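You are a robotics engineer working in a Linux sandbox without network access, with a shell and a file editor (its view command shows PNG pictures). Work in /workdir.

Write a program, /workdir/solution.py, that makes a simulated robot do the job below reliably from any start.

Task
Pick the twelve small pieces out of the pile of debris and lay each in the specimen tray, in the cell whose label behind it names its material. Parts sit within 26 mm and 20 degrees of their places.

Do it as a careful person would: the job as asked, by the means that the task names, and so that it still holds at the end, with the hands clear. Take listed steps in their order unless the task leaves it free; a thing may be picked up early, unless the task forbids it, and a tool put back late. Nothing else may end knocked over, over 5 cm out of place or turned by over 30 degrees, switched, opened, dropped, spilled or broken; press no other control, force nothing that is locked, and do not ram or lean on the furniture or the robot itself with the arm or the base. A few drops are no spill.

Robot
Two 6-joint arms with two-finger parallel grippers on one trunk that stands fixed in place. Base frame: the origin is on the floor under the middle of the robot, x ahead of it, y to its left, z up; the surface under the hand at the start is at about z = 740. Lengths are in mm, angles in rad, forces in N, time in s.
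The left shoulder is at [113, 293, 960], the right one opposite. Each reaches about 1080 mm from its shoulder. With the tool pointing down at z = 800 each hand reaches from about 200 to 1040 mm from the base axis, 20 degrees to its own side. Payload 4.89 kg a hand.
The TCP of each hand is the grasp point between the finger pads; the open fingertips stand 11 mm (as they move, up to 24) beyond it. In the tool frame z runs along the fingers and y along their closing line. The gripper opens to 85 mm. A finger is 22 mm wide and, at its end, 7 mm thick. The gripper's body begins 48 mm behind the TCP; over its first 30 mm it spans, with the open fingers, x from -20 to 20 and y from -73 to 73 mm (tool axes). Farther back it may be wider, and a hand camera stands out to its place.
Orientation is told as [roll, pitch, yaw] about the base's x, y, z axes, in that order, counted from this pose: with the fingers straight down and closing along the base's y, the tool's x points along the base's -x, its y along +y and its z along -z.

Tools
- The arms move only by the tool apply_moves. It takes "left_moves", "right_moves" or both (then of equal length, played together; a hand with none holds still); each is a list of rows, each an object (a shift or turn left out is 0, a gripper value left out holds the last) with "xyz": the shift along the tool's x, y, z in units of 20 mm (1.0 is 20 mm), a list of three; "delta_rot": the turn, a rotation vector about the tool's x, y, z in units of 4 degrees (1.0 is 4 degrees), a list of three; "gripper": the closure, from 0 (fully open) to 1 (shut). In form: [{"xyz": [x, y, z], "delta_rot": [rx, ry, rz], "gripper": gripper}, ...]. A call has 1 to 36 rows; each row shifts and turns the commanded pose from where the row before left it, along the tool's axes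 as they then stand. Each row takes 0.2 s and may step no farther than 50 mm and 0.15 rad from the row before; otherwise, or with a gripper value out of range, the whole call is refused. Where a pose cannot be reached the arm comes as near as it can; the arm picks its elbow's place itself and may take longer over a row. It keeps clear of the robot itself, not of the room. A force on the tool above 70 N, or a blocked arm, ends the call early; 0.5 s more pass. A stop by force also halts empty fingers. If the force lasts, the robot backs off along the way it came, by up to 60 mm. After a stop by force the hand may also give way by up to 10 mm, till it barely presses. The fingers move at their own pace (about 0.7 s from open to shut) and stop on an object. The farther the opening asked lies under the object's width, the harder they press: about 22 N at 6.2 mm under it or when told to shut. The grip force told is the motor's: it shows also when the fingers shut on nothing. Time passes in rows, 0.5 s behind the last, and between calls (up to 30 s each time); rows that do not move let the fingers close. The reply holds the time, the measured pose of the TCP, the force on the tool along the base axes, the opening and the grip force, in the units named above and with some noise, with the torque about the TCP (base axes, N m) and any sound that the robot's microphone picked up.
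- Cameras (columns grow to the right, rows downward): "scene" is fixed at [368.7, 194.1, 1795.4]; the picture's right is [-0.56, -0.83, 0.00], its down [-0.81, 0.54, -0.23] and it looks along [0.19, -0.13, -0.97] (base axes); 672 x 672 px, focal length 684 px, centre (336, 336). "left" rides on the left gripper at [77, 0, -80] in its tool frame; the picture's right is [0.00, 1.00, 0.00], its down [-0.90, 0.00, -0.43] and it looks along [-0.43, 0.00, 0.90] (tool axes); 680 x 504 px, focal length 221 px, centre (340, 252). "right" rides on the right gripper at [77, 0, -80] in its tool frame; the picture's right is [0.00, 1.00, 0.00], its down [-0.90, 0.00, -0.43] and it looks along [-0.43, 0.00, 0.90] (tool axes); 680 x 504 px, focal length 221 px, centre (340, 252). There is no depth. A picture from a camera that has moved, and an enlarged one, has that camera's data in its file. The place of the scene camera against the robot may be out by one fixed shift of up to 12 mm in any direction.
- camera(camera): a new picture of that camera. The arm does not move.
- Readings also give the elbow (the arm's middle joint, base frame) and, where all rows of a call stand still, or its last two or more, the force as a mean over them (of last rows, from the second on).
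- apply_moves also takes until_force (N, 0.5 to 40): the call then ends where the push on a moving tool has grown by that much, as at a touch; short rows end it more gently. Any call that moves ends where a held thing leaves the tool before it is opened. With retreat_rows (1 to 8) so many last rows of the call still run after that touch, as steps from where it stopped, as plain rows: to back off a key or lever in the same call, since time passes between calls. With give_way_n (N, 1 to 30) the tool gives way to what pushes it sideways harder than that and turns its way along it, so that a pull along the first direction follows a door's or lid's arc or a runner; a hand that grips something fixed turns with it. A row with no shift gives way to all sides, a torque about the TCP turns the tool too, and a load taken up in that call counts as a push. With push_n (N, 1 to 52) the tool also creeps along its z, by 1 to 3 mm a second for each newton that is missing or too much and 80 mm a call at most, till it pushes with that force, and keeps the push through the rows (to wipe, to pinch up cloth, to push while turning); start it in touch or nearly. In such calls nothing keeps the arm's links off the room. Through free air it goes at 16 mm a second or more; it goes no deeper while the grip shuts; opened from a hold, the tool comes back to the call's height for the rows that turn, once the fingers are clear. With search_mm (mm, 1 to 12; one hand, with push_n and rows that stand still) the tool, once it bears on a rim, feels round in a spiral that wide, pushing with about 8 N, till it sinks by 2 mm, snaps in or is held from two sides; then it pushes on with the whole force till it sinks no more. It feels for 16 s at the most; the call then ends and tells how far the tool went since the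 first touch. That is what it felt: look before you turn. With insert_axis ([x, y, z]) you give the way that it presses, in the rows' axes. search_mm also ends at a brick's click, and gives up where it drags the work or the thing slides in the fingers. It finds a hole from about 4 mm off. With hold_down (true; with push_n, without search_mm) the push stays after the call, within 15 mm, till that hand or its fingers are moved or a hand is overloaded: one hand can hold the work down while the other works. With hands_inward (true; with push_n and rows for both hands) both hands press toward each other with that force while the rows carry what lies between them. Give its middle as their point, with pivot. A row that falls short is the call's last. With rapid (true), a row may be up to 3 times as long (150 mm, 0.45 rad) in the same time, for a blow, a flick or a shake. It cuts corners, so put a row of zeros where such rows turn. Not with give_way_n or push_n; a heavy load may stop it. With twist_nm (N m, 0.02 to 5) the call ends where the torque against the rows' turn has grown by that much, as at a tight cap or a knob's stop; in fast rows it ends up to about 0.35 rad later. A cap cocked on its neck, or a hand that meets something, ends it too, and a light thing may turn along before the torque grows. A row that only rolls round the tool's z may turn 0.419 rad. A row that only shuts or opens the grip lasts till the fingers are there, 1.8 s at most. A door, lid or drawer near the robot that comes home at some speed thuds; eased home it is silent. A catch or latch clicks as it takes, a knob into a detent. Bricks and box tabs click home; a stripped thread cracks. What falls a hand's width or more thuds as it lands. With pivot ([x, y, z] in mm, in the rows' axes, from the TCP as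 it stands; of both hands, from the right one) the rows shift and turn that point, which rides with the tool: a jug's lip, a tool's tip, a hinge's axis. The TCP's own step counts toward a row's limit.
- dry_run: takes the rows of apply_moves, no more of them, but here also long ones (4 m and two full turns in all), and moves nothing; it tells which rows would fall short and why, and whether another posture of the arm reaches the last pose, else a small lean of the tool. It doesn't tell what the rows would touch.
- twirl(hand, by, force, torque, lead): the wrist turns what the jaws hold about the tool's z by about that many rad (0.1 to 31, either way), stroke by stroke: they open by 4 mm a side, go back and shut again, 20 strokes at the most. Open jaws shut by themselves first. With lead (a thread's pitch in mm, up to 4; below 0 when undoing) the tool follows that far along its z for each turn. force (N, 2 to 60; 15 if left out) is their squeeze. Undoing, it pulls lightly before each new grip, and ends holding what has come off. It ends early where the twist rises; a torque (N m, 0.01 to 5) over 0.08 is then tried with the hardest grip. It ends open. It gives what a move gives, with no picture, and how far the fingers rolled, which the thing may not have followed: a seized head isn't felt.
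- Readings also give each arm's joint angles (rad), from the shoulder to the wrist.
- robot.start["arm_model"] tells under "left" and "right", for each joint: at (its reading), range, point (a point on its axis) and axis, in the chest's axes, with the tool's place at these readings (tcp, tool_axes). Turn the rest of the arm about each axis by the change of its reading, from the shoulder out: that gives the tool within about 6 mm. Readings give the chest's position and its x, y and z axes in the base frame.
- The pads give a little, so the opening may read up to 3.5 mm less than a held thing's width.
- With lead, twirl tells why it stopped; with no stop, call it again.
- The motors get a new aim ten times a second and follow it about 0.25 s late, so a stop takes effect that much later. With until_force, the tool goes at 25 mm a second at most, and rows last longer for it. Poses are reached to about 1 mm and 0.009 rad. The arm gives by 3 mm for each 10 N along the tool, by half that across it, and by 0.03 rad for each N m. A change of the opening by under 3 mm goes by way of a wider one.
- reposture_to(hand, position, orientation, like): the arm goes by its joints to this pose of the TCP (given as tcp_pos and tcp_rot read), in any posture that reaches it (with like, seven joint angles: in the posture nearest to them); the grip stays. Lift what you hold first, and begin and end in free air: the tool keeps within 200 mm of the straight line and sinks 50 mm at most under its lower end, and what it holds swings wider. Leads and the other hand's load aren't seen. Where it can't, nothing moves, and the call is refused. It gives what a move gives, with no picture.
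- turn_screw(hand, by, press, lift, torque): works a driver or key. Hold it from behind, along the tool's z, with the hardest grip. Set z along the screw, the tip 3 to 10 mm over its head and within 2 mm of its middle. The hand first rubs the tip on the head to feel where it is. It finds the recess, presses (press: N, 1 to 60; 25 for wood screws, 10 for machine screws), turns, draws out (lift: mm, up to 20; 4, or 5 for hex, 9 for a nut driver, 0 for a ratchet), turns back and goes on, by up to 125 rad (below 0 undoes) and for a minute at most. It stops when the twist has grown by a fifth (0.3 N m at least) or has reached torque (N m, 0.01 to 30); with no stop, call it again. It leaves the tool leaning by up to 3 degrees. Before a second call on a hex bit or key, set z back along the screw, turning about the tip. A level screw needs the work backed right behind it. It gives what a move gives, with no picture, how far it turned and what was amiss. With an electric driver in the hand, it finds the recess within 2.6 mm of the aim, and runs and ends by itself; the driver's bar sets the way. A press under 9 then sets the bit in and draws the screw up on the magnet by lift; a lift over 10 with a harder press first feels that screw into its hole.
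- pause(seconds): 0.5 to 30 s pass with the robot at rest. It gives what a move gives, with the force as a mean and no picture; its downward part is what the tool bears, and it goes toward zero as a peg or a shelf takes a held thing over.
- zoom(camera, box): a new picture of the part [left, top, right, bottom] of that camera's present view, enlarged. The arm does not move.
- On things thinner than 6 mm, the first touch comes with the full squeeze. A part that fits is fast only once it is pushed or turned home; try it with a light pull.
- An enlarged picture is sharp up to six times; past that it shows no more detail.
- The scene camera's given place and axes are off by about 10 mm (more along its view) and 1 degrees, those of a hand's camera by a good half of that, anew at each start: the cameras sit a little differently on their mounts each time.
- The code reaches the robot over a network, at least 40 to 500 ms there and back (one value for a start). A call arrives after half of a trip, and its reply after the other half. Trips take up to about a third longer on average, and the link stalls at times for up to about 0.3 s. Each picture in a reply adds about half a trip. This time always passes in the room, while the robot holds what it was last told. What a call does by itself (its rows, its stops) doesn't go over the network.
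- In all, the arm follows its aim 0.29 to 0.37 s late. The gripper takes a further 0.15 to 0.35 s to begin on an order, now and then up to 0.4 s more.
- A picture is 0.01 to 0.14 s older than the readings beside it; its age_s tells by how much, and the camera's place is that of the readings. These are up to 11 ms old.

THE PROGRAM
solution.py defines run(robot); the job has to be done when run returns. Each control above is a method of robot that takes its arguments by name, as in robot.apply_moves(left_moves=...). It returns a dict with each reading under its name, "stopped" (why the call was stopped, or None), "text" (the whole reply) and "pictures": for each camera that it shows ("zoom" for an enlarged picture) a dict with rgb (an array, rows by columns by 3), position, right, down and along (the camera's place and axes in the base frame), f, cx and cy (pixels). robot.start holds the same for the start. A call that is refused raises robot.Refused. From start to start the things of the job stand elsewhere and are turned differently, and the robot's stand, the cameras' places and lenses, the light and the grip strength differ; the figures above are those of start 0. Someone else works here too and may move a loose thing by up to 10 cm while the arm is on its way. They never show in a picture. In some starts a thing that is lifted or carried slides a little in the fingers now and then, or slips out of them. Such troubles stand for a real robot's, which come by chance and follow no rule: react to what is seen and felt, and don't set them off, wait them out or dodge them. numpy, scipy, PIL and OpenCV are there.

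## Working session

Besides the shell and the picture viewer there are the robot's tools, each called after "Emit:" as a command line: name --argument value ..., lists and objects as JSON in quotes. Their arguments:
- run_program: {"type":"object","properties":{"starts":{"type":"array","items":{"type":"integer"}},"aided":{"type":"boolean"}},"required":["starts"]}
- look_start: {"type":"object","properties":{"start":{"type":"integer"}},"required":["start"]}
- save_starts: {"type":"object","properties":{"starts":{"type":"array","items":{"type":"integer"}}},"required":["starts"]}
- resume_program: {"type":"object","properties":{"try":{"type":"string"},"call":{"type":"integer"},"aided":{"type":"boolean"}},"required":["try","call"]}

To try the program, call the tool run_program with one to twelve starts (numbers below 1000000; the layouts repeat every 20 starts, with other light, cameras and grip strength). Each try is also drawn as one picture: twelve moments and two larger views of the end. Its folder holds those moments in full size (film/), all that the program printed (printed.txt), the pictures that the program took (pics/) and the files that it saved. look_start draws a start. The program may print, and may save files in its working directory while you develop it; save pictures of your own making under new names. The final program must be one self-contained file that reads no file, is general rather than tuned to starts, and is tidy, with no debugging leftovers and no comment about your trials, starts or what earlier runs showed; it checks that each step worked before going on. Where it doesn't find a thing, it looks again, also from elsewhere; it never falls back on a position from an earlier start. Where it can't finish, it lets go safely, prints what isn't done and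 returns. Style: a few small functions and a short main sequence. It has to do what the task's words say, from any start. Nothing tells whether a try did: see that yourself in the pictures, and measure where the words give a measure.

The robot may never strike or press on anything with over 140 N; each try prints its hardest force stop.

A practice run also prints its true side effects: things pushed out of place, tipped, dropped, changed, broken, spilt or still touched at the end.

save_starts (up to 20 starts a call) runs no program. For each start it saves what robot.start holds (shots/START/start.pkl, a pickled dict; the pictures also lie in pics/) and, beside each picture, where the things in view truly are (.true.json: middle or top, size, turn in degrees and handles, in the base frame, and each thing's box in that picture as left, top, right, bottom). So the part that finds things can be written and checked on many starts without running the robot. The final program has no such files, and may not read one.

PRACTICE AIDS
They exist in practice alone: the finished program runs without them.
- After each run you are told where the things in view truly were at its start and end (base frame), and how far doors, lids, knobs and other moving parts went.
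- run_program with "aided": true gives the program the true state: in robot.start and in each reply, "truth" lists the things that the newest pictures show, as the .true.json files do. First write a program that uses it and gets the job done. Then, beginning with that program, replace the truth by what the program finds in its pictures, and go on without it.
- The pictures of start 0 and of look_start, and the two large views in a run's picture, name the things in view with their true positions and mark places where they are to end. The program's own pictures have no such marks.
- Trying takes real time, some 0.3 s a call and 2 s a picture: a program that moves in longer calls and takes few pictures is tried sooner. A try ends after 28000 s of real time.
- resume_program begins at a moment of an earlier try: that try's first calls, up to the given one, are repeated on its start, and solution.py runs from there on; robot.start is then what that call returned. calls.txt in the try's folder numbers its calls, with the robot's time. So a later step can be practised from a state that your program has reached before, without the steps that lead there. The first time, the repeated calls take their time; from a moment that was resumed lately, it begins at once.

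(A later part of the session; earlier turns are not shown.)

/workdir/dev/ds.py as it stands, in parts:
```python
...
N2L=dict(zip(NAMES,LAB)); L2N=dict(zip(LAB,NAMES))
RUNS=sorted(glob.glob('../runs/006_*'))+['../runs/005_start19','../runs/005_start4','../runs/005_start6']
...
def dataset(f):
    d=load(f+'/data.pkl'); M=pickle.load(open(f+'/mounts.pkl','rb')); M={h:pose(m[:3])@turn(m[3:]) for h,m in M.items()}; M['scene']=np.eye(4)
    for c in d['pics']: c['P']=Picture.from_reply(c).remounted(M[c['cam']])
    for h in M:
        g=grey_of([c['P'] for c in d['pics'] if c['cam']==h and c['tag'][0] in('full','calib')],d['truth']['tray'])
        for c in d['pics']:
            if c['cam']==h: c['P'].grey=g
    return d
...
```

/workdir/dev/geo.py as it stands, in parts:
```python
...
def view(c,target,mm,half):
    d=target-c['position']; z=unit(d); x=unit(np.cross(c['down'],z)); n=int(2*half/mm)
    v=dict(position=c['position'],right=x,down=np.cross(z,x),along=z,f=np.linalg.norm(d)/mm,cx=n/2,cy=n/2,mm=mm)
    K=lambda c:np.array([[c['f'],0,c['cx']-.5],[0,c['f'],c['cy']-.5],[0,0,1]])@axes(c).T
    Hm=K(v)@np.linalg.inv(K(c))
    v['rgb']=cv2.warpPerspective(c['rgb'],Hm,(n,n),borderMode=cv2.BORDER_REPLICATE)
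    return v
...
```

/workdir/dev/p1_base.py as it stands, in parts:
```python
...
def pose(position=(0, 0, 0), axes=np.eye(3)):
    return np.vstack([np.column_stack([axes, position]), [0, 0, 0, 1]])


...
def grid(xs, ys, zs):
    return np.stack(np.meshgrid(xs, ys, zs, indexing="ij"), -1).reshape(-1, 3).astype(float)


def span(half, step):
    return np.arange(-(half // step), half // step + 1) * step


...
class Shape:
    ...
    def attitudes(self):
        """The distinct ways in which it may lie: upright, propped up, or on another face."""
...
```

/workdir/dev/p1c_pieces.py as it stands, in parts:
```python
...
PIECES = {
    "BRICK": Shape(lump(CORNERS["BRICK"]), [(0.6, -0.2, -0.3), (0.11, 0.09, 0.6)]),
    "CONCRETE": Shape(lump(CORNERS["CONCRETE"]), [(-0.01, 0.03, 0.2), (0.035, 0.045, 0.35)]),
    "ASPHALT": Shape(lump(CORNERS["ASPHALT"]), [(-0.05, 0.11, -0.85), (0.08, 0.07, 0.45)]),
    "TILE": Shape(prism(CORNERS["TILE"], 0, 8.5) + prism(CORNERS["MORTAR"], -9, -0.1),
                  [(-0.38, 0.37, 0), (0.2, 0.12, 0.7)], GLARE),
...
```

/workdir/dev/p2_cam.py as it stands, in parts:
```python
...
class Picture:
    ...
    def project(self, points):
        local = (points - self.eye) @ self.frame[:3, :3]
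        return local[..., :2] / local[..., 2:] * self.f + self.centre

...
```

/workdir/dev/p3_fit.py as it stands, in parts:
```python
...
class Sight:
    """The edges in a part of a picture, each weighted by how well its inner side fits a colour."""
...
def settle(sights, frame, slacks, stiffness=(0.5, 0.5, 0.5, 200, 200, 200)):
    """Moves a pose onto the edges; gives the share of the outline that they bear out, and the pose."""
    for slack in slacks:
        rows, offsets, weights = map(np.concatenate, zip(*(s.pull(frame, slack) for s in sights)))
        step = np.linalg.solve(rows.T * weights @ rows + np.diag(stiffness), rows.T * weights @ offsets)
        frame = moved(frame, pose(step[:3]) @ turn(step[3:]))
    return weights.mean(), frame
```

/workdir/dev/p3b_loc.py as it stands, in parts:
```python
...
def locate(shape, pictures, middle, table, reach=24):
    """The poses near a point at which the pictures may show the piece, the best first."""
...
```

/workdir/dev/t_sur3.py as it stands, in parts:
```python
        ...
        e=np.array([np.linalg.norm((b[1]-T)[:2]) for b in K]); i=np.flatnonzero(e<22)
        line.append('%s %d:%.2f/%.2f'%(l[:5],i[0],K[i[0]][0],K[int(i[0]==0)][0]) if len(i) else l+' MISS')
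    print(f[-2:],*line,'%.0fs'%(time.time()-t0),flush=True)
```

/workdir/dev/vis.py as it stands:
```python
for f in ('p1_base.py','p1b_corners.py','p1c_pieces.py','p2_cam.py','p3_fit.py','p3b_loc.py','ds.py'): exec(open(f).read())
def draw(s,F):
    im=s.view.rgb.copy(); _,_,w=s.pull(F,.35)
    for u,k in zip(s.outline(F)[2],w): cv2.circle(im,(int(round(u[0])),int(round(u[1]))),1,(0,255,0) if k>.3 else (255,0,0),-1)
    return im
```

```bash
cd /workdir/dev; sed -i 's/K\[int(i\[0\]==0)\]\[0\]/(K+[[0]])[int(i[0]==0)][0]/' t_sur3.py; export OMP_NUM_THREADS=1 OPENBLAS_NUM_THREADS=1; time (python t_sur3.py 0 > o0.txt 2>&1 & python t_sur3.py 1 > o1.txt 2>&1; wait); cat o0.txt o1.txt
```

```text
21 BRICK 0:0.55/0.13 CONCR 0:0.45/0.34 ASPHA 0:0.55/0.15 TILE 0:0.61/0.24 PLAST 0:0.44/0.41 FOAM 0:0.51/0.00 PINE 1:0.40/0.41 CHIPB 0:0.54/0.38 PLAST 0:0.35/0.28 COPPE 0:0.51/0.23 BRASS 0:0.62/0.13 STEEL 0:0.59/0.22 32s
23 BRICK 0:0.55/0.18 CONCR 0:0.51/0.33 ASPHA 0:0.52/0.26 TILE 0:0.54/0.20 PLAST 0:0.56/0.38 FOAM 0:0.55/0.14 PINE 1:0.45/0.46 CHIPB 0:0.52/0.39 PLAST 0:0.38/0.23 COPPE 0:0.48/0.22 BRASS 0:0.64/0.12 STEEL 0:0.54/0.20 31s
29 BRICK 0:0.59/0.13 CONCR 0:0.48/0.39 ASPHA 0:0.47/0.36 TILE 0:0.76/0.25 PLAST 0:0.50/0.39 FOAM 0:0.48/0.00 PINE 1:0.44/0.44 CHIPB 0:0.49/0.40 PLAST 0:0.33/0.25 COPPE 0:0.34/0.23 BRASS 0:0.21/0.14 STEEL 0:0.51/0.22 29s
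35 BRICK 0:0.42/0.11 CONCR 0:0.71/0.33 ASPHA 0:0.51/0.16 TILE 0:0.67/0.28 PLAST 1:0.48/0.49 FOAM 0:0.44/0.11 PINE 21:0.33/0.46 CHIPB 0:0.60/0.44 PLAST 0:0.35/0.25 COPPE 0:0.45/0.21 BRASS 0:0.51/0.13 STEEL 0:0.54/0.23 26s
19 BRICK 0:0.57/0.11 CONCR 0:0.51/0.34 ASPHA 0:0.51/0.23 TILE 0:0.53/0.28 PLAST 0:0.50/0.44 FOAM 0:0.48/0.00 PINE 15:0.38/0.44 CHIPB 0:0.51/0.39 PLAST 0:0.36/0.33 COPPE 0:0.34/0.28 BRASS 0:0.44/0.14 STEEL 0:0.44/0.23 23s
t6 BRICK 0:0.53/0.14 CONCR 0:0.42/0.39 ASPHA 0:0.58/0.23 TILE 0:0.67/0.20 PLAST 0:0.66/0.46 FOAM 0:0.44/0.10 PINE 14:0.35/0.51 CHIPB 0:0.55/0.41 PLAST 0:0.34/0.29 COPPE 0:0.40/0.22 BRASS 0:0.55/0.15 STEEL 0:0.48/0.24 19s
22 BRICK 0:0.60/0.11 CONCR 0:0.45/0.34 ASPHA 0:0.57/0.35 TILE 0:0.60/0.28 PLAST 0:0.50/0.37 FOAM 0:0.38/0.00 PINE 25:0.28/0.42 CHIPB 0:0.48/0.43 PLAST 1:0.25/0.26 COPPE 0:0.32/0.20 BRASS 0:0.59/0.13 STEEL 0:0.53/0.27 31s
27 BRICK 0:0.64/0.15 CONCR 0:0.55/0.41 ASPHA 0:0.58/0.27 TILE 0:0.61/0.22 PLAST 0:0.54/0.43 FOAM 0:0.51/0.00 PINE 2:0.43/0.45 CHIPB 0:0.52/0.42 PLAST 0:0.34/0.30 COPPE 0:0.30/0.24 BRASS 0:0.55/0.15 STEEL 0:0.53/0.24 31s
30 BRICK 0:0.54/0.13 CONCR 0:0.46/0.38 ASPHA 0:0.58/0.19 TILE 0:0.77/0.21 PLAST 0:0.56/0.38 FOAM 0:0.46/0.00 PINE 7:0.41/0.51 CHIPB 0:0.60/0.43 PLAST 0:0.36/0.30 COPPE 0:0.37/0.21 BRASS 0:0.55/0.14 STEEL 0:0.50/0.21 26s
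38 BRICK 0:0.57/0.12 CONCR 0:0.50/0.36 ASPHA 0:0.51/0.15 TILE 0:0.59/0.21 PLAST 0:0.50/0.38 FOAM 0:0.46/0.00 PINE 3:0.44/0.49 CHIPB 0:0.51/0.40 PLAST 0:0.32/0.25 COPPE 0:0.35/0.23 BRASS 0:0.50/0.14 STEEL 0:0.44/0.25 28s
t4 BRICK 0:0.44/0.16 CONCR 0:0.44/0.42 ASPHA 0:0.54/0.36 TILE 0:0.75/0.27 PLAST 0:0.58/0.42 FOAM 0:0.56/0.15 PINE 9:0.41/0.49 CHIPB 0:0.53/0.43 PLAST 0:0.37/0.30 COPPE 0:0.37/0.23 BRASS 0:0.49/0.14 STEEL 0:0.58/0.26 23s
real	2m44.201s
user	5m2.257s
sys	0m2.791s
```

```bash
cd /workdir/dev; cat > p3c_survey.py <<'E'


def blobs(shape, picture, middle, half):
    """The places in a square where a picture has about a piece's outline and colour, with a rating."""
    sight = Sight(picture, shape, middle, half + 36, 0.9)
    steps = span(half, 2.5)
    shifts = grid(steps, steps, [0])
    votes = sight.votes(pose(middle) @ shape.attitudes[shape.attitudes[:, 2, 2] > 0.99], shifts).max(0)
    core, near, wide = (cv2.blur(sight.likeness, (size, size)) for size in (33, 59, 81))
    contrast = np.maximum(core - 0.8 * (2.13 * wide - 1.13 * near), 0)
    columns, rows = np.int32(sight.view.project(middle + shifts)).T
    ratings = (votes * np.sqrt(contrast[rows, columns] + 0.1)).reshape(len(steps), -1)
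    peaks = (ratings == cv2.dilate(ratings, np.ones((15, 15)))) & (ratings > 0.08)
    return [(rating, place, picture) for rating, place in zip(ratings[peaks], middle + shifts[peaks.ravel()])]


def resemblance(shape, picture, place):
    """How much what one picture shows at a place looks like the piece."""
    sight = Sight(picture, shape, place, 46, 0.6)
    frames, shifts = pose(place) @ shape.attitudes, grid(span(10, 2), span(10, 2), [0])
    votes = sight.votes(frames, shifts)
    seeds = [pose(shifts[votes[k].argmax()]) @ frames[k] for k in np.argsort(-votes.max(1))[:4]]
    return max(settle([sight], seed, (1.5, 1, 1, 0.7, 0.7))[0] for seed in seeds)
E
cat > t_sur.py <<'E'
exec(open('vis.py').read()); exec(open('p3c_survey.py').read())
for f in RUNS[int(sys.argv[1])::2]:
    d=dataset(f); tray=d['truth']['tray']; off=tray-np.array(d['truth']['specimen tray']['centre']); off[2]=0
    tiles=[(c['P'],tray+[45+x,c['tag'][1]+y,14]) for c in d['pics'] if c['tag'][0]=='tile' for x in(-115,115) for y in(-80,80)]
    t0=time.time(); line=[]
    for n in NAMES:
        l=N2L[n]; sh=PIECES[l]; T=np.array(d['truth'][n]['centre'])+off
        B=sorted([b for P,m in tiles for b in blobs(sh,P,m,115)],key=lambda b:-b[0]); K=[]
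        for b in B[:100]:
            if all(np.linalg.norm(b[1]-k[1])>25 for k in K): K.append(b)
        K=K[:10]
        e=np.array([np.linalg.norm((b[1]-T)[:2]) for b in K]); i=np.flatnonzero(e<22)
        sc=np.array([resemblance(sh,P,p)+.5*c for c,p,P in K])
        line.append('%s %d:%.2f/%.2f'%(l[:5],i[0],sc[i[0]],np.r_[np.delete(sc,i),0].max()) if len(i) else l+' MISS')
    print(f[-2:],*line,'%.0fs'%(time.time()-t0),flush=True)
E
export OMP_NUM_THREADS=1 OPENBLAS_NUM_THREADS=1; time (python t_sur.py 0 > o0.txt 2>&1 & python t_sur.py 1 > o1.txt 2>&1; wait); cat o0.txt o1.txt
```

```text
21 BRICK 0:1.03/0.28 CONCR 0:0.64/0.55 ASPHA 0:0.76/0.36 TILE 0:1.10/0.48 PLAST 0:0.82/0.66 FOAM 0:0.82/0.00 PINE 0:0.89/0.63 CHIPB 0:0.95/0.61 PLAST 0:0.75/0.48 COPPE 0:0.90/0.46 BRASS 0:1.01/0.32 STEEL 0:0.96/0.37 27s
23 BRICK 0:0.91/0.30 CONCR 0:0.78/0.64 ASPHA 0:0.72/0.45 TILE 0:0.93/0.46 PLAST 0:0.91/0.56 FOAM 0:0.91/0.00 PINE 0:0.89/0.64 CHIPB 0:0.81/0.54 PLAST 0:0.73/0.44 COPPE 0:0.84/0.42 BRASS 0:0.99/0.27 STEEL 0:0.84/0.38 24s
29 BRICK 0:0.96/0.27 CONCR 0:0.89/0.60 ASPHA 0:0.79/0.53 TILE 0:1.15/0.63 PLAST 0:1.00/0.58 FOAM 0:0.83/0.00 PINE 0:0.96/0.66 CHIPB 0:0.86/0.72 PLAST 0:0.72/0.54 COPPE 0:0.71/0.45 BRASS 0:0.49/0.39 STEEL 0:0.79/0.43 23s
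35 BRICK 0:0.89/0.25 CONCR 0:0.85/0.62 ASPHA 0:0.80/0.35 TILE 0:1.09/0.46 PLAST 0:0.75/0.68 FOAM 0:0.83/0.00 PINE 2:0.63/0.77 CHIPB 0:0.97/0.64 PLAST 0:0.67/0.51 COPPE 0:0.84/0.44 BRASS 0:0.91/0.34 STEEL 0:0.86/0.40 23s
19 BRICK 0:0.93/0.26 CONCR 0:0.75/0.55 ASPHA 0:0.75/0.47 TILE 0:0.96/0.54 PLAST 0:0.75/0.68 FOAM 0:0.82/0.00 PINE 0:0.74/0.72 CHIPB 0:0.87/0.56 PLAST 1:0.71/0.63 COPPE 0:0.73/0.48 BRASS 0:0.79/0.31 STEEL 0:0.84/0.46 26s
t6 BRICK 0:0.83/0.31 CONCR 1:0.60/0.60 ASPHA 0:0.94/0.48 TILE 0:0.97/0.44 PLAST 0:0.92/0.67 FOAM 0:0.86/0.00 PINE 5:0.71/0.62 CHIPB 0:0.95/0.70 PLAST 0:0.74/0.49 COPPE 0:0.83/0.48 BRASS 0:0.94/0.39 STEEL 0:0.82/0.41 31s
22 BRICK 0:0.87/0.24 CONCR 0:0.70/0.47 ASPHA 0:0.91/0.49 TILE 0:1.07/0.57 PLAST 0:0.78/0.57 FOAM 0:0.81/0.00 PINE MISS CHIPB 0:0.93/0.63 PLAST 1:0.61/0.53 COPPE 0:0.79/0.40 BRASS 0:0.96/0.32 STEEL 0:0.89/0.52 26s
27 BRICK 0:1.01/0.32 CONCR 0:0.68/0.61 ASPHA 0:0.82/0.44 TILE 0:0.93/0.48 PLAST 0:0.85/0.62 FOAM 0:0.82/0.00 PINE 0:0.82/0.73 CHIPB 0:0.75/0.74 PLAST 1:0.74/0.51 COPPE 0:0.64/0.51 BRASS 0:0.97/0.38 STEEL 0:0.87/0.44 26s
30 BRICK 0:1.01/0.28 CONCR 0:0.74/0.66 ASPHA 0:0.93/0.41 TILE 0:1.15/0.57 PLAST 0:0.97/0.71 FOAM 0:0.80/0.00 PINE 0:0.76/0.65 CHIPB 0:1.06/0.60 PLAST 0:0.69/0.56 COPPE 0:0.83/0.48 BRASS 0:0.90/0.35 STEEL 0:0.89/0.38 24s
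38 BRICK 0:0.94/0.29 CONCR 0:0.76/0.59 ASPHA 0:0.82/0.40 TILE 0:0.88/0.49 PLAST 0:0.91/0.57 FOAM 0:0.78/0.00 PINE 0:0.77/0.68 CHIPB 0:0.82/0.62 PLAST 0:0.71/0.54 COPPE 0:0.71/0.48 BRASS 0:0.88/0.40 STEEL 0:0.74/0.47 23s
t4 BRICK 0:0.76/0.28 CONCR 0:0.81/0.58 ASPHA 0:0.86/0.55 TILE 0:1.11/0.60 PLAST 0:1.06/0.66 FOAM 0:0.86/0.00 PINE 0:0.78/0.64 CHIPB 0:0.97/0.63 PLAST 0:0.73/0.52 COPPE 0:0.76/0.46 BRASS 0:0.82/0.39 STEEL 0:0.93/0.56 26s
real	2m36.609s
user	4m40.664s
sys	0m2.202s
```

```bash
cd /workdir/dev; python - <<'E'
s=open('p3c_survey.py').read()
s=s.replace("""    ratings = (votes * np.sqrt(contrast[rows, columns] + 0.1)).reshape(len(steps), -1)""","""    contrast = contrast[rows, columns]
    ratings = (votes * np.sqrt(contrast + 0.1) + 0.3 * contrast).reshape(len(steps), -1)""")
open('p3c_survey.py','w').write(s)
E
sed -i "s/for n in NAMES:/for n in [NAMES[i] for i in (1,4,6,7,8)]:/; s/K=K\[:10\]/K=K[:15]/; s/+.5\*c for/+.35*c for/" t_sur.py
cat > t_false.py <<'E'
exec(open('vis.py').read())
P=[('CONCRETE','PLASTER'),('CONCRETE','ASPHALT'),('PLASTER','CONCRETE'),('ASPHALT','CONCRETE'),('ASPHALT','STEEL'),('TILE','PLASTER'),('PINE','CHIPBOARD'),('CHIPBOARD','PINE'),('PLASTIC','BRICK'),('PLASTIC','COPPER'),('COPPER','BRICK'),('COPPER','PLASTIC'),('BRICK','COPPER'),('BRICK','PLASTIC'),('STEEL','ASPHALT'),('STEEL','BRASS'),('BRASS','STEEL'),('FOAM','CONCRETE'),('CONCRETE','FOAM'),('BRICK','FOAM')]
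D=[dataset(f) for f in RUNS[:4]]
for l,m in P[int(sys.argv[1])::2]:
    o=[]
    for d in D:
        n=L2N[m]; pics=[c['P'] for c in d['pics'] if c['tag'] in((n,'A'),(n,'B'))]
        fits,like,_=locate(PIECES[l],pics,np.array(d['truth'][n]['centre']),740); o.append('%.2f/%.2f'%(fits[0][0],like))
    print(l,'on',m,*o)
E
export OMP_NUM_THREADS=1 OPENBLAS_NUM_THREADS=1; time ( (python t_sur.py 0; python t_false.py 0) > o0.txt 2>&1 & (python t_sur.py 1; python t_false.py 1) > o1.txt 2>&1; wait); cat o0.txt o1.txt
```

```text
21 CONCR 1:0.62/0.55 PLAST 0:0.82/0.65 PINE 0:0.90/0.63 CHIPB 0:0.95/0.63 PLAST 2:0.72/0.50 19s
23 CONCR 0:0.77/0.66 PLAST 0:0.91/0.57 PINE 0:0.91/0.70 CHIPB 0:0.81/0.53 PLAST 1:0.70/0.47 19s
29 CONCR 0:0.89/0.59 PLAST 0:1.01/0.58 PINE 0:0.97/0.66 CHIPB 0:0.86/0.71 PLAST 2:0.69/0.58 19s
35 CONCR 0:0.81/0.63 PLAST 0:0.76/0.66 PINE 3:0.64/0.78 CHIPB 0:0.97/0.68 PLAST 1:0.64/0.54 24s
19 CONCR 0:0.74/0.54 PLAST 0:0.76/0.68 PINE 0:0.77/0.72 CHIPB 0:0.87/0.58 PLAST 1:0.69/0.65 25s
t6 CONCR 1:0.60/0.60 PLAST 0:0.90/0.66 PINE 1:0.74/0.61 CHIPB 0:0.94/0.72 PLAST 2:0.71/0.53 21s
CONCRETE on PLASTER 0.17/0.06 0.27/0.33 0.25/0.47 0.27/0.39
PLASTER on CONCRETE 0.44/0.84 0.32/0.52 0.34/0.58 0.38/0.48
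ASPHALT on STEEL 0.14/0.11 0.13/0.08 0.17/0.11 0.12/0.06
PINE on CHIPBOARD 0.08/0.07 0.15/0.54 0.21/0.38 0.20/0.57
PLASTIC on BRICK 0.38/0.43 0.24/0.56 0.30/0.45 0.21/0.59
COPPER on BRICK 0.28/0.42 0.17/0.22 0.21/0.20 0.17/0.16
BRICK on COPPER 0.16/0.03 0.17/0.09 0.17/0.03 0.20/0.09
STEEL on ASPHALT 0.14/0.00 0.15/0.01 0.13/0.00 0.16/0.01
BRASS on STEEL 0.15/0.01 0.17/0.01 0.16/0.01 0.16/0.01
CONCRETE on FOAM 0.12/0.65 0.22/0.61 0.11/0.59 0.14/0.61
22 CONCR 0:0.69/0.43 PLAST 0:0.78/0.57 PINE 9:0.53/0.64 CHIPB 0:0.75/0.63 PLAST 2:0.59/0.56 22s
27 CONCR 0:0.66/0.60 PLAST 0:0.85/0.66 PINE 0:0.83/0.66 CHIPB 0:0.75/0.73 PLAST 2:0.71/0.53 19s
30 CONCR 0:0.73/0.65 PLAST 0:0.96/0.71 PINE 0:0.77/0.66 CHIPB 0:1.06/0.60 PLAST 1:0.67/0.58 20s
38 CONCR 0:0.74/0.58 PLAST 0:0.91/0.56 PINE 0:0.78/0.72 CHIPB 0:0.81/0.63 PLAST 1:0.70/0.62 25s
t4 CONCR 0:0.81/0.56 PLAST 0:1.05/0.66 PINE 0:0.80/0.65 CHIPB 0:0.96/0.66 PLAST 1:0.70/0.54 24s
CONCRETE on ASPHALT 0.14/0.00 0.13/0.58 0.12/0.06 0.14/0.45
ASPHALT on CONCRETE 0.24/0.02 0.19/0.05 0.27/0.07 0.20/0.05
TILE on PLASTER 0.30/0.53 0.29/0.31 0.23/0.14 0.25/0.11
CHIPBOARD on PINE 0.23/0.44 0.23/0.42 0.24/0.51 0.25/0.38
PLASTIC on COPPER 0.18/0.21 0.21/0.35 0.21/0.17 0.25/0.45
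COPPER on PLASTIC 0.25/0.23 0.28/0.23 0.31/0.27 0.28/0.22
BRICK on PLASTIC 0.14/0.04 0.16/0.06 0.18/0.11 0.16/0.07
STEEL on BRASS 0.17/0.00 0.15/0.06 0.18/0.05 0.20/0.00
FOAM on CONCRETE 0.16/0.00 0.15/0.00 0.18/0.00 0.16/0.00
BRICK on FOAM 0.14/0.00 0.14/0.00 0.15/0.00 0.13/0.00
real	3m16.140s
user	6m8.469s
sys	0m4.573s
```

```bash
cd /workdir; ls; ls dev; wc -l dev/p*.py; cat dev/p1_base.py dev/p1c_pieces.py
```

```text
dev
pics
runs
shots
solution.py
start0
a.png
b.png
bodies0.py
cal.py
cal2.py
col.pkl
col.py
collect.py
colours0.py
ds.py
exp1.py
exp2.py
fits0.pkl
fits1.pkl
geo.py
hull_ASPHALT.pkl
hull_BRICK.pkl
hull_CONCRETE.pkl
hull_FOAM.pkl
hull_PLASTER.pkl
mkshapes.py
mot.py
mounts0.pkl
o0.txt
o1.txt
own.py
p1_base.py
p1b_corners.py
p1c_pieces.py
p2_cam.py
p3_fit.py
p3b_loc.py
p3c_survey.py
p4_arm.py
p5_cal.py
prep.py
re_ASPHALT.pkl
re_BRICK.pkl
re_CHIPBOARD.pkl
re_CONCRETE.pkl
re_FOAM.pkl
re_PINE.pkl
re_PLASTER.pkl
re_TILE.pkl
refit.py
refit2.py
sc0.png
sc1.png
sc2.png
sc3.png
sc4.png
shape0.pkl
shapefit.py
spy.py
sur0.pkl
sur1.pkl
t1.py
t_false.py
t_fit.py
t_hand.py
t_loc.py
t_sur.py
t_sur2.py
t_sur3.py
t_v.py
tr.py
trayf.py
util.py
vis.py
x3.pkl
  175 dev/p1_base.py
   40 dev/p1b_corners.py
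   27 dev/p1c_pieces.py
   43 dev/p2_cam.py
   65 dev/p3_fit.py
   38 dev/p3b_loc.py
   24 dev/p3c_survey.py
   87 dev/p4_arm.py
   40 dev/p5_cal.py
   12 dev/prep.py
  551 total
"""Sorts the twelve small pieces of debris into the labelled cells of the specimen tray.

The hand cameras are calibrated on the spot, the tray is located and its labels are read. Each
piece is found by matching its shape and colour to the pictures, picked up, laid in its cell the
way round that the sheet behind the tray shows, and looked at again. Units: mm, rad, N.
"""
from functools import cached_property
from itertools import combinations, product

import cv2
import numpy as np
from PIL import Image, ImageDraw, ImageFont
from scipy.optimize import least_squares, linear_sum_assignment
from scipy.spatial import ConvexHull, cKDTree
from scipy.spatial.distance import cdist
from scipy.spatial.transform import Rotation

# ---------------------------------------------------------------- geometry

X, Y, Z = np.eye(3)
DEG = np.pi / 180
SAME = np.eye(4)
DOWN = np.diag([-1.0, 1.0, -1.0])  # the axes of a tool that points straight down


def unit(v):
    return v / np.maximum(np.linalg.norm(v, axis=-1, keepdims=True), 1e-9)


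def pose(position=(0, 0, 0), axes=np.eye(3)):
    return np.vstack([np.column_stack([axes, position]), [0, 0, 0, 1]])


def turn(vector):
    """The pose that turns by a rotation vector."""
    return pose(axes=Rotation.from_rotvec(vector).as_matrix())


def carry(frame, points):
    return np.asarray(points, float) @ frame[:3, :3].T + frame[:3, 3]


def moved(frame, change):
    """The frame turned about its own origin and shifted, both along the base axes."""
    return pose(frame[:3, 3] + change[:3, 3], change[:3, :3] @ frame[:3, :3])


def angle_between(a, b):
    return np.arccos(np.clip(((a * b)[..., :3, :3].sum((-1, -2)) - 1) / 2, -1, 1))


def distance(a, b):
    return np.linalg.norm(a[:3, 3] - b[:3, 3])


def grid(xs, ys, zs):
    return np.stack(np.meshgrid(xs, ys, zs, indexing="ij"), -1).reshape(-1, 3).astype(float)


def span(half, step):
    return np.arange(-(half // step), half // step + 1) * step


# ---------------------------------------------------------------- shapes

ANGLES = np.arange(24) * 15 * DEG
CIRCLE = np.c_[np.cos(ANGLES), np.sin(ANGLES)]
HEXAGON = CIRCLE / np.cos((ANGLES + 30 * DEG) % (60 * DEG) - 30 * DEG)[:, None]
YAWS = np.array([turn(angle * Z) for angle in ANGLES])


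def level(outline, z):
    outline = np.reshape(outline, (-1, 2))
    return np.c_[outline, np.full(len(outline), z)]


def skin(rings):
    """The outward-facing triangles over a stack of rings."""
    return [triangle for lower, upper in zip(rings, rings[1:])
            for a, b, c, d in zip(lower, np.roll(lower, -1, 0), np.roll(upper, -1, 0), upper)
            for triangle in ((a, b, c), (a, c, d))]


def capped(*rings):
    return skin([rings[0] * 0 + rings[0].mean(0), *rings, rings[-1] * 0 + rings[-1].mean(0)])


def prism(outline, bottom, top):
    return capped(level(outline, bottom), level(outline, top))


def bored(*profile):
    return skin([level(outline * radius, z) for outline, radius, z in profile + profile[:1]])


def lump(corners):
    corners = np.reshape(corners, (-1, 3))
    return [t if np.linalg.det(t) > 0 else t[::-1] for t in corners[ConvexHull(corners).simplices]]


def elbow(radius=11, bend=14, leg=15, offset=9):
    axis = [(-leg, -bend, 0), *((bend * np.sin(a), -bend * np.cos(a), a) for a in ANGLES[:7]),
            (bend, leg, np.pi / 2)]
    across, up = radius * CIRCLE[::2].T
    return capped(*(np.c_[x - across * np.sin(a), y + across * np.cos(a), up]
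                    + (bend - offset) * (Y - X) for x, y, a in axis))


def nearness(colours, colour, spread):
    return np.exp(-0.5 * (((colours - np.float32(colour)) / np.float32(spread)) ** 2).sum(-1))


class Shape:
    """A solid of known form and colour, with sample points along its edges."""

    def __init__(self, faces, *tints, symmetries=(SAME,), spacing=1.5):
        self.tints, self.symmetries = tints, np.array(symmetries)
        faces = np.round(faces, 3) + 0.0
        normals = np.cross(faces[:, 1] - faces[:, 0], faces[:, 2] - faces[:, 0])
        area = np.linalg.norm(normals, axis=1)
        self.faces, self.normals = faces[area > 0.01], unit(normals[area > 0.01])
        self.corners = np.unique(self.faces.reshape(-1, 3), axis=0)
        sides = {(tuple(face[k - 1]), tuple(face[k])): normal
                 for face, normal in zip(self.faces, self.normals) for k in range(3)}
        samples = []
        for (a, b), normal in sides.items():
            if a < b and normal @ sides.get((b, a), normal) < 0.9995:
                along = np.subtract(b, a)
                count = max(1, round(np.linalg.norm(along) / spacing))
                samples += [(a + along * (k + 0.5) / count, unit(along), normal, sides[b, a])
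                            for k in range(count)]
        self.points, self.along, self.left, self.right = np.transpose(samples, (1, 0, 2))

    def edges(self, frame, eye):
        """Points of the outline and sharp creases seen from the eye, and their outward normals."""
        eye = (eye - frame[:3, 3]) @ frame[:3, :3]
        ray = eye - self.points
        left, right = (self.left * ray).sum(1) > 0, (self.right * ray).sum(1) > 0
        seen = np.flatnonzero((left != right) | (left & ((self.left * self.right).sum(1) < 0.8)))
        front = self.faces - eye
        front = front[(front[:, 0] * self.normals).sum(1) < -0.01]
        share = np.linalg.inv(front.transpose(0, 2, 1)) @ -ray[seen].T
        hidden = (share.min(1) > 1e-6) & (share.sum(1) > 1 + 0.5 / np.linalg.norm(eye))
        seen = seen[~hidden.any(0)]
        out = unit(np.cross(self.along[seen], ray[seen]))
        out *= np.sign((out * (self.left + self.right)[seen]).sum(1) + 1e-9)[:, None]
        return carry(frame, self.points[seen]), out @ frame[:3, :3].T

    @cached_property
    def attitudes(self):
        """The distinct ways in which it may lie: upright, propped up, or on another face."""
        leans = [0 * Z, *(level(CIRCLE[::4], 0) * 20 * DEG), *(np.array([X, -X, Y, -Y, 2 * X]) * 90 * DEG)]
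        kept = []
        for frame in (yaw @ turn(lean) for lean in leans for yaw in YAWS):
            if not kept or self.misturn(np.array(kept), frame).min() > 6 * DEG:
                kept.append(frame)
        return np.array(kept)

    def misturn(self, frames, other):
        """The angle between poses, not counting turns that leave it looking the same."""
        return angle_between(frames[..., None, :, :], other @ self.symmetries).min(-1)

    def bottom(self, frames):
        return (frames[..., 2, :3] @ self.corners.T).min(-1) + frames[..., 2, 3]

    def likeness(self, colours):
        return np.max([nearness(colours, *tint) for tint in self.tints], 0)

    def mask(self, frame, camera):
        mask = np.zeros(camera.rgb.shape[:2], np.uint8)
        for face in camera.project(carry(frame, self.faces)):
            cv2.fillConvexPoly(mask, np.int32(face.round()), 1)
        return mask > 0


OVER = turn(np.pi * X)
# A tint is a colour (redness, blueness, brightness, against the table's) and how far it varies.
BARE = [(0, 0, -0.05), (0.06, 0.06, 0.17)]
GLARE = [(-0.1, 0.15, 0.85), (0.12, 0.12, 0.2)]
# The pieces, by the label that names their material, in the order of the sheet.
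PIECES = {
    "BRICK": Shape(lump(CORNERS["BRICK"]), [(0.6, -0.2, -0.3), (0.11, 0.09, 0.6)]),
    "CONCRETE": Shape(lump(CORNERS["CONCRETE"]), [(-0.01, 0.03, 0.2), (0.035, 0.045, 0.35)]),
    "ASPHALT": Shape(lump(CORNERS["ASPHALT"]), [(-0.05, 0.11, -0.85), (0.08, 0.07, 0.45)]),
    "TILE": Shape(prism(CORNERS["TILE"], 0, 8.5) + prism(CORNERS["MORTAR"], -9, -0.1),
                  [(-0.38, 0.37, 0), (0.2, 0.12, 0.7)], GLARE),
    "PLASTER": Shape(lump(CORNERS["PLASTER"]), [(-0.01, 0.05, 0.55), (0.06, 0.05, 0.4)]),
    "FOAM": Shape(lump(CORNERS["FOAM"]), [(0.26, 0.13, 0.35), (0.06, 0.05, 0.55)]),
    "PINE": Shape(prism(CORNERS["PINE"], -12, 12), [(0.12, -0.18, 0.2), (0.04, 0.06, 0.6)]),
    "CHIPBOARD": Shape(prism(CORNERS["CHIPBOARD"], -9.5, 8.7), [(0.11, -0.17, -0.2), (0.05, 0.06, 0.6)]),
    "PLASTIC": Shape(bored((CIRCLE, 20, -12), (CIRCLE, 20, 12), (CIRCLE, 16.8, 12), (CIRCLE, 16.8, -12)),
                     [(0.56, -0.34, -0.5), (0.17, 0.15, 0.7)], symmetries=[*YAWS, *YAWS @ OVER]),
    "COPPER": Shape(elbow(), [(0.45, -0.29, -0.2), (0.11, 0.12, 0.7)],
                    symmetries=[SAME, turn(np.pi * unit(X - Y))]),
    "BRASS": Shape(bored((HEXAGON, 15, -14), (HEXAGON, 15, -3), (CIRCLE, 13, -3), (CIRCLE, 13, 14),
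                         (CIRCLE, 9, 14), (CIRCLE, 9, -14)),
                   [(0.2, -0.88, -0.5), (0.15, 0.32, 0.8)], symmetries=YAWS[::4]),
    "STEEL": Shape(bored((HEXAGON, 15, -9), (HEXAGON, 15, 9), (CIRCLE, 9, 9), (CIRCLE, 9, -9)),
                   [(0.08, 0.01, -0.3), (0.04, 0.06, 0.7)], symmetries=[*YAWS[::4], *YAWS[::4] @ OVER]),
}
```

```bash
cd /workdir/dev; cat p2_cam.py p3_fit.py p3b_loc.py p3c_survey.py
```

```text
# ---------------------------------------------------------------- pictures


class Picture:
    """An image with the pinhole camera that took it."""

    def __init__(self, rgb, frame, f, centre, grey=None):
        self.rgb, self.frame, self.f, self.centre, self.grey = rgb, frame, f, centre, grey
        self.eye = frame[:3, 3]

    @classmethod
    def from_reply(cls, data):
        axes = Rotation.from_matrix(np.array([data["right"], data["down"], data["along"]]).T)
        return cls(data["rgb"], pose(data["position"], axes.as_matrix()), data["f"],
                   np.array([data["cx"], data["cy"]]) - 0.5)

    def remounted(self, mount, grey=None):
        return Picture(self.rgb, self.frame @ mount, self.f, self.centre, grey)

    def project(self, points):
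        local = (points - self.eye) @ self.frame[:3, :3]
        return local[..., :2] / local[..., 2:] * self.f + self.centre

    def rays(self, pixels):
        flat = (pixels - self.centre) / self.f
        return unit(np.c_[flat, np.ones(len(flat))] @ self.frame[:3, :3].T)

    def redrawn(self, middle, half, mm, axes=DOWN):
        """The plane through a point, seen square on at mm a pixel; black where it is not shown."""
        size = int(2 * half / mm)
        local = (middle - self.eye) @ axes
        flat = Picture(None, pose(self.eye, axes), local[2] / mm, size / 2 - local[:2] / mm, self.grey)
        rim = np.float32([[0, 0], [size, 0], [size, size], [0, size]])
        warp = cv2.getPerspectiveTransform(np.float32(self.project(self.eye + flat.rays(rim))), rim)
        flat.rgb = cv2.warpPerspective(np.maximum(self.rgb, 1), warp, (size, size))
        return flat

    def colours(self, rgb):
        """Redness, blueness and brightness relative to the grey of the table."""
        log = np.log(rgb + np.float32(8)) - np.log(np.float32(self.grey) + 8)
        return log @ np.float32([[1, 0, 1 / 3], [-1, -1, 1 / 3], [0, 1, 1 / 3]])


# ---------------------------------------------------------------- matching shapes to pictures

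HEADINGS = CIRCLE[::2].astype(np.float32)


class Sight:
    """The edges in a part of a picture, each weighted by how well its inner side fits a colour."""

    def __init__(self, picture, shape, middle, half, mm):
        self.shape, self.mm, self.view = shape, mm, picture.redrawn(middle, half, mm)
        rgb = cv2.GaussianBlur(np.float32(self.view.rgb), (0, 0), 1.1)
        self.likeness = shape.likeness(self.view.colours(rgb))
        slope = np.stack([cv2.Sobel(np.log(rgb + 20), -1, *d) for d in ((1, 0), (0, 1))]) / 8
        found = cv2.Canny(*np.int16(slope * 5000), 40, 90, L2gradient=True)
        found[4, 4] = 1  # keeps the list from being empty
        rows, columns = np.add(np.nonzero(found[4:-4, 4:-4]), 4)
        slope = slope[:, rows, columns]
        normals = unit(slope[:, np.arange(len(rows)), (slope ** 2).sum(0).argmax(1)].T)
        self.pixels, self.normals = np.tile(np.c_[columns, rows], (2, 1)), np.r_[normals, -normals]
        inner = np.int32((self.pixels - 3 * self.normals).round())
        self.weights = 0.35 + 0.65 * np.sqrt(self.likeness[inner[:, 1], inner[:, 0]])

    def outline(self, frame):
        """The shape's edges at a pose: points and normals, in space and in the picture."""
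        points, out = self.shape.edges(frame, self.view.eye)
        pixels = self.view.project(points)
        return points, out, pixels, unit(self.view.project(points + 0.1 * out) - pixels)

    def votes(self, frames, shifts):
        """A rough measure of fit for each of the poses at each of the shifts."""
        size, reach = len(self.likeness), np.ones((int(1.5 / self.mm) * 2 + 1,) * 2)
        maps = np.zeros((len(HEADINGS), size, size), np.float32)
        for layer, heading in zip(maps, HEADINGS):
            aligned = self.weights * np.maximum(self.normals @ heading, 0) ** 8
            np.maximum.at(layer, (self.pixels[:, 1], self.pixels[:, 0]), aligned)
            layer[:] = cv2.GaussianBlur(cv2.dilate(layer, reach), (0, 0), 0.8 / self.mm)
        middle = frames[0][:3, 3]
        steps = np.int32((self.view.project(middle + shifts) - self.view.project(middle)).round()) @ [1, size]
        votes = []
        for frame in frames:
            _, _, pixels, normals = (a[::2] for a in self.outline(frame))
            index = np.int32(pixels.round()) @ [1, size] + (normals @ HEADINGS.T).argmax(1) * size ** 2
            votes.append(maps.take(index + steps[:, None], mode="clip").mean(1))
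        return np.array(votes)

    @cached_property
    def tree(self):
        return cKDTree(np.c_[self.pixels * self.mm, 4 * self.normals])

    def pull(self, frame, slack):
        """How the nearest edges draw the shape: Jacobian, offsets (mm) and weights."""
        points, out, pixels, normals = self.outline(frame)
        gaps, nearest = self.tree.query(np.c_[pixels * self.mm, 4 * normals])
        offsets = ((self.pixels[nearest] - pixels) * normals).sum(1) * self.mm
        weights = self.weights[nearest] * np.exp(-0.5 * (offsets / slack) ** 2 - 0.5 * (gaps / (slack + 0.8)) ** 2)
        return np.c_[out, np.cross(points - frame[:3, 3], out)], offsets, weights


def settle(sights, frame, slacks, stiffness=(0.5, 0.5, 0.5, 200, 200, 200)):
    """Moves a pose onto the edges; gives the share of the outline that they bear out, and the pose."""
    for slack in slacks:
        rows, offsets, weights = map(np.concatenate, zip(*(s.pull(frame, slack) for s in sights)))
        step = np.linalg.solve(rows.T * weights @ rows + np.diag(stiffness), rows.T * weights @ offsets)
        frame = moved(frame, pose(step[:3]) @ turn(step[3:]))
    return weights.mean(), frame


def distinct(shape, frames, count, mm, angle):
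    kept = []
    for frame in frames:
        if len(kept) < count and all(distance(frame, other) > mm or shape.misturn(frame, other) > angle
                                     for other in kept):
            kept.append(frame)
    return kept


def ranked(shape, fits, table):
    """Fits by merit: a piece tends to lie upright, and it cannot lie below the table."""
    merits = [(share - 0.04 * (shape.misturn(YAWS, frame).min() > 45 * DEG)
               - 0.03 * max(0, table - 2.5 - shape.bottom(frame)), frame) for share, frame in fits]
    return sorted(merits, key=lambda fit: -fit[0])


def locate(shape, pictures, middle, table, reach=24):
    """The poses near a point at which the pictures may show the piece, the best first."""
    middle = np.r_[middle[:2], table + 16]
    sights = [Sight(picture, shape, middle, reach + 38, 0.6) for picture in pictures]
    frames = pose(middle) @ shape.attitudes
    shifts = grid(span(reach, 2), span(reach, 2), np.arange(-8, 25, 4))
    votes = sum(sight.votes(frames, shifts) for sight in sights)
    votes[shape.bottom(frames)[:, None] + shifts[:, 2] < table - 4] = 0
    seeds = (pose(shifts[votes[k].argmax()]) @ frames[k] for k in np.argsort(-votes.max(1)))
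    fits = [settle(sights, seed, (2, 2, 1.5, 1.5, 1, 1, 0.7)) for seed in distinct(shape, seeds, 16, 6, 18 * DEG)]
    seeds = distinct(shape, [frame for _, frame in ranked(shape, fits, table)], 5, 2, 8 * DEG)
    sights = [Sight(picture, shape, seeds[0][:3, 3], 40, 0.2) for picture in pictures]
    fits = []
    for _ in range(2):
        fits = ranked(shape, [settle(sights, seed, FINE) for seed in seeds], table) + fits
        fits.sort(key=lambda fit: -fit[0])
        seeds = [fits[0][1] @ turn(v) for v in (*np.pi * np.eye(3), *level(CIRCLE[::6], 0) * 10 * DEG)]
    likeness = np.mean([sight.likeness[shape.mask(fits[0][1], sight.view)].mean() for sight in sights])
    return fits, likeness, sights
FINE = (1.5, 1.5, 1.5, 1, 1, 1, 0.7, 0.7, 0.5, 0.5, 0.35, 0.35, 0.35)


def blobs(shape, picture, middle, half):
    """The places in a square where a picture has about a piece's outline and colour, with a rating."""
    sight = Sight(picture, shape, middle, half + 36, 0.9)
    steps = span(half, 2.5)
    shifts = grid(steps, steps, [0])
    votes = sight.votes(pose(middle) @ shape.attitudes[shape.attitudes[:, 2, 2] > 0.99], shifts).max(0)
    core, near, wide = (cv2.blur(sight.likeness, (size, size)) for size in (33, 59, 81))
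    contrast = np.maximum(core - 0.8 * (2.13 * wide - 1.13 * near), 0)
    columns, rows = np.int32(sight.view.project(middle + shifts)).T
    contrast = contrast[rows, columns]
    ratings = (votes * np.sqrt(contrast + 0.1) + 0.3 * contrast).reshape(len(steps), -1)
    peaks = (ratings == cv2.dilate(ratings, np.ones((15, 15)))) & (ratings > 0.08)
    return [(rating, place, picture) for rating, place in zip(ratings[peaks], middle + shifts[peaks.ravel()])]


def resemblance(shape, picture, place):
    """How much what one picture shows at a place looks like the piece."""
    sight = Sight(picture, shape, place, 46, 0.6)
    frames, shifts = pose(place) @ shape.attitudes, grid(span(10, 2), span(10, 2), [0])
    votes = sight.votes(frames, shifts)
    seeds = [pose(shifts[votes[k].argmax()]) @ frames[k] for k in np.argsort(-votes.max(1))[:4]]
    return max(settle([sight], seed, (1.5, 1, 1, 0.7, 0.7))[0] for seed in seeds)
```

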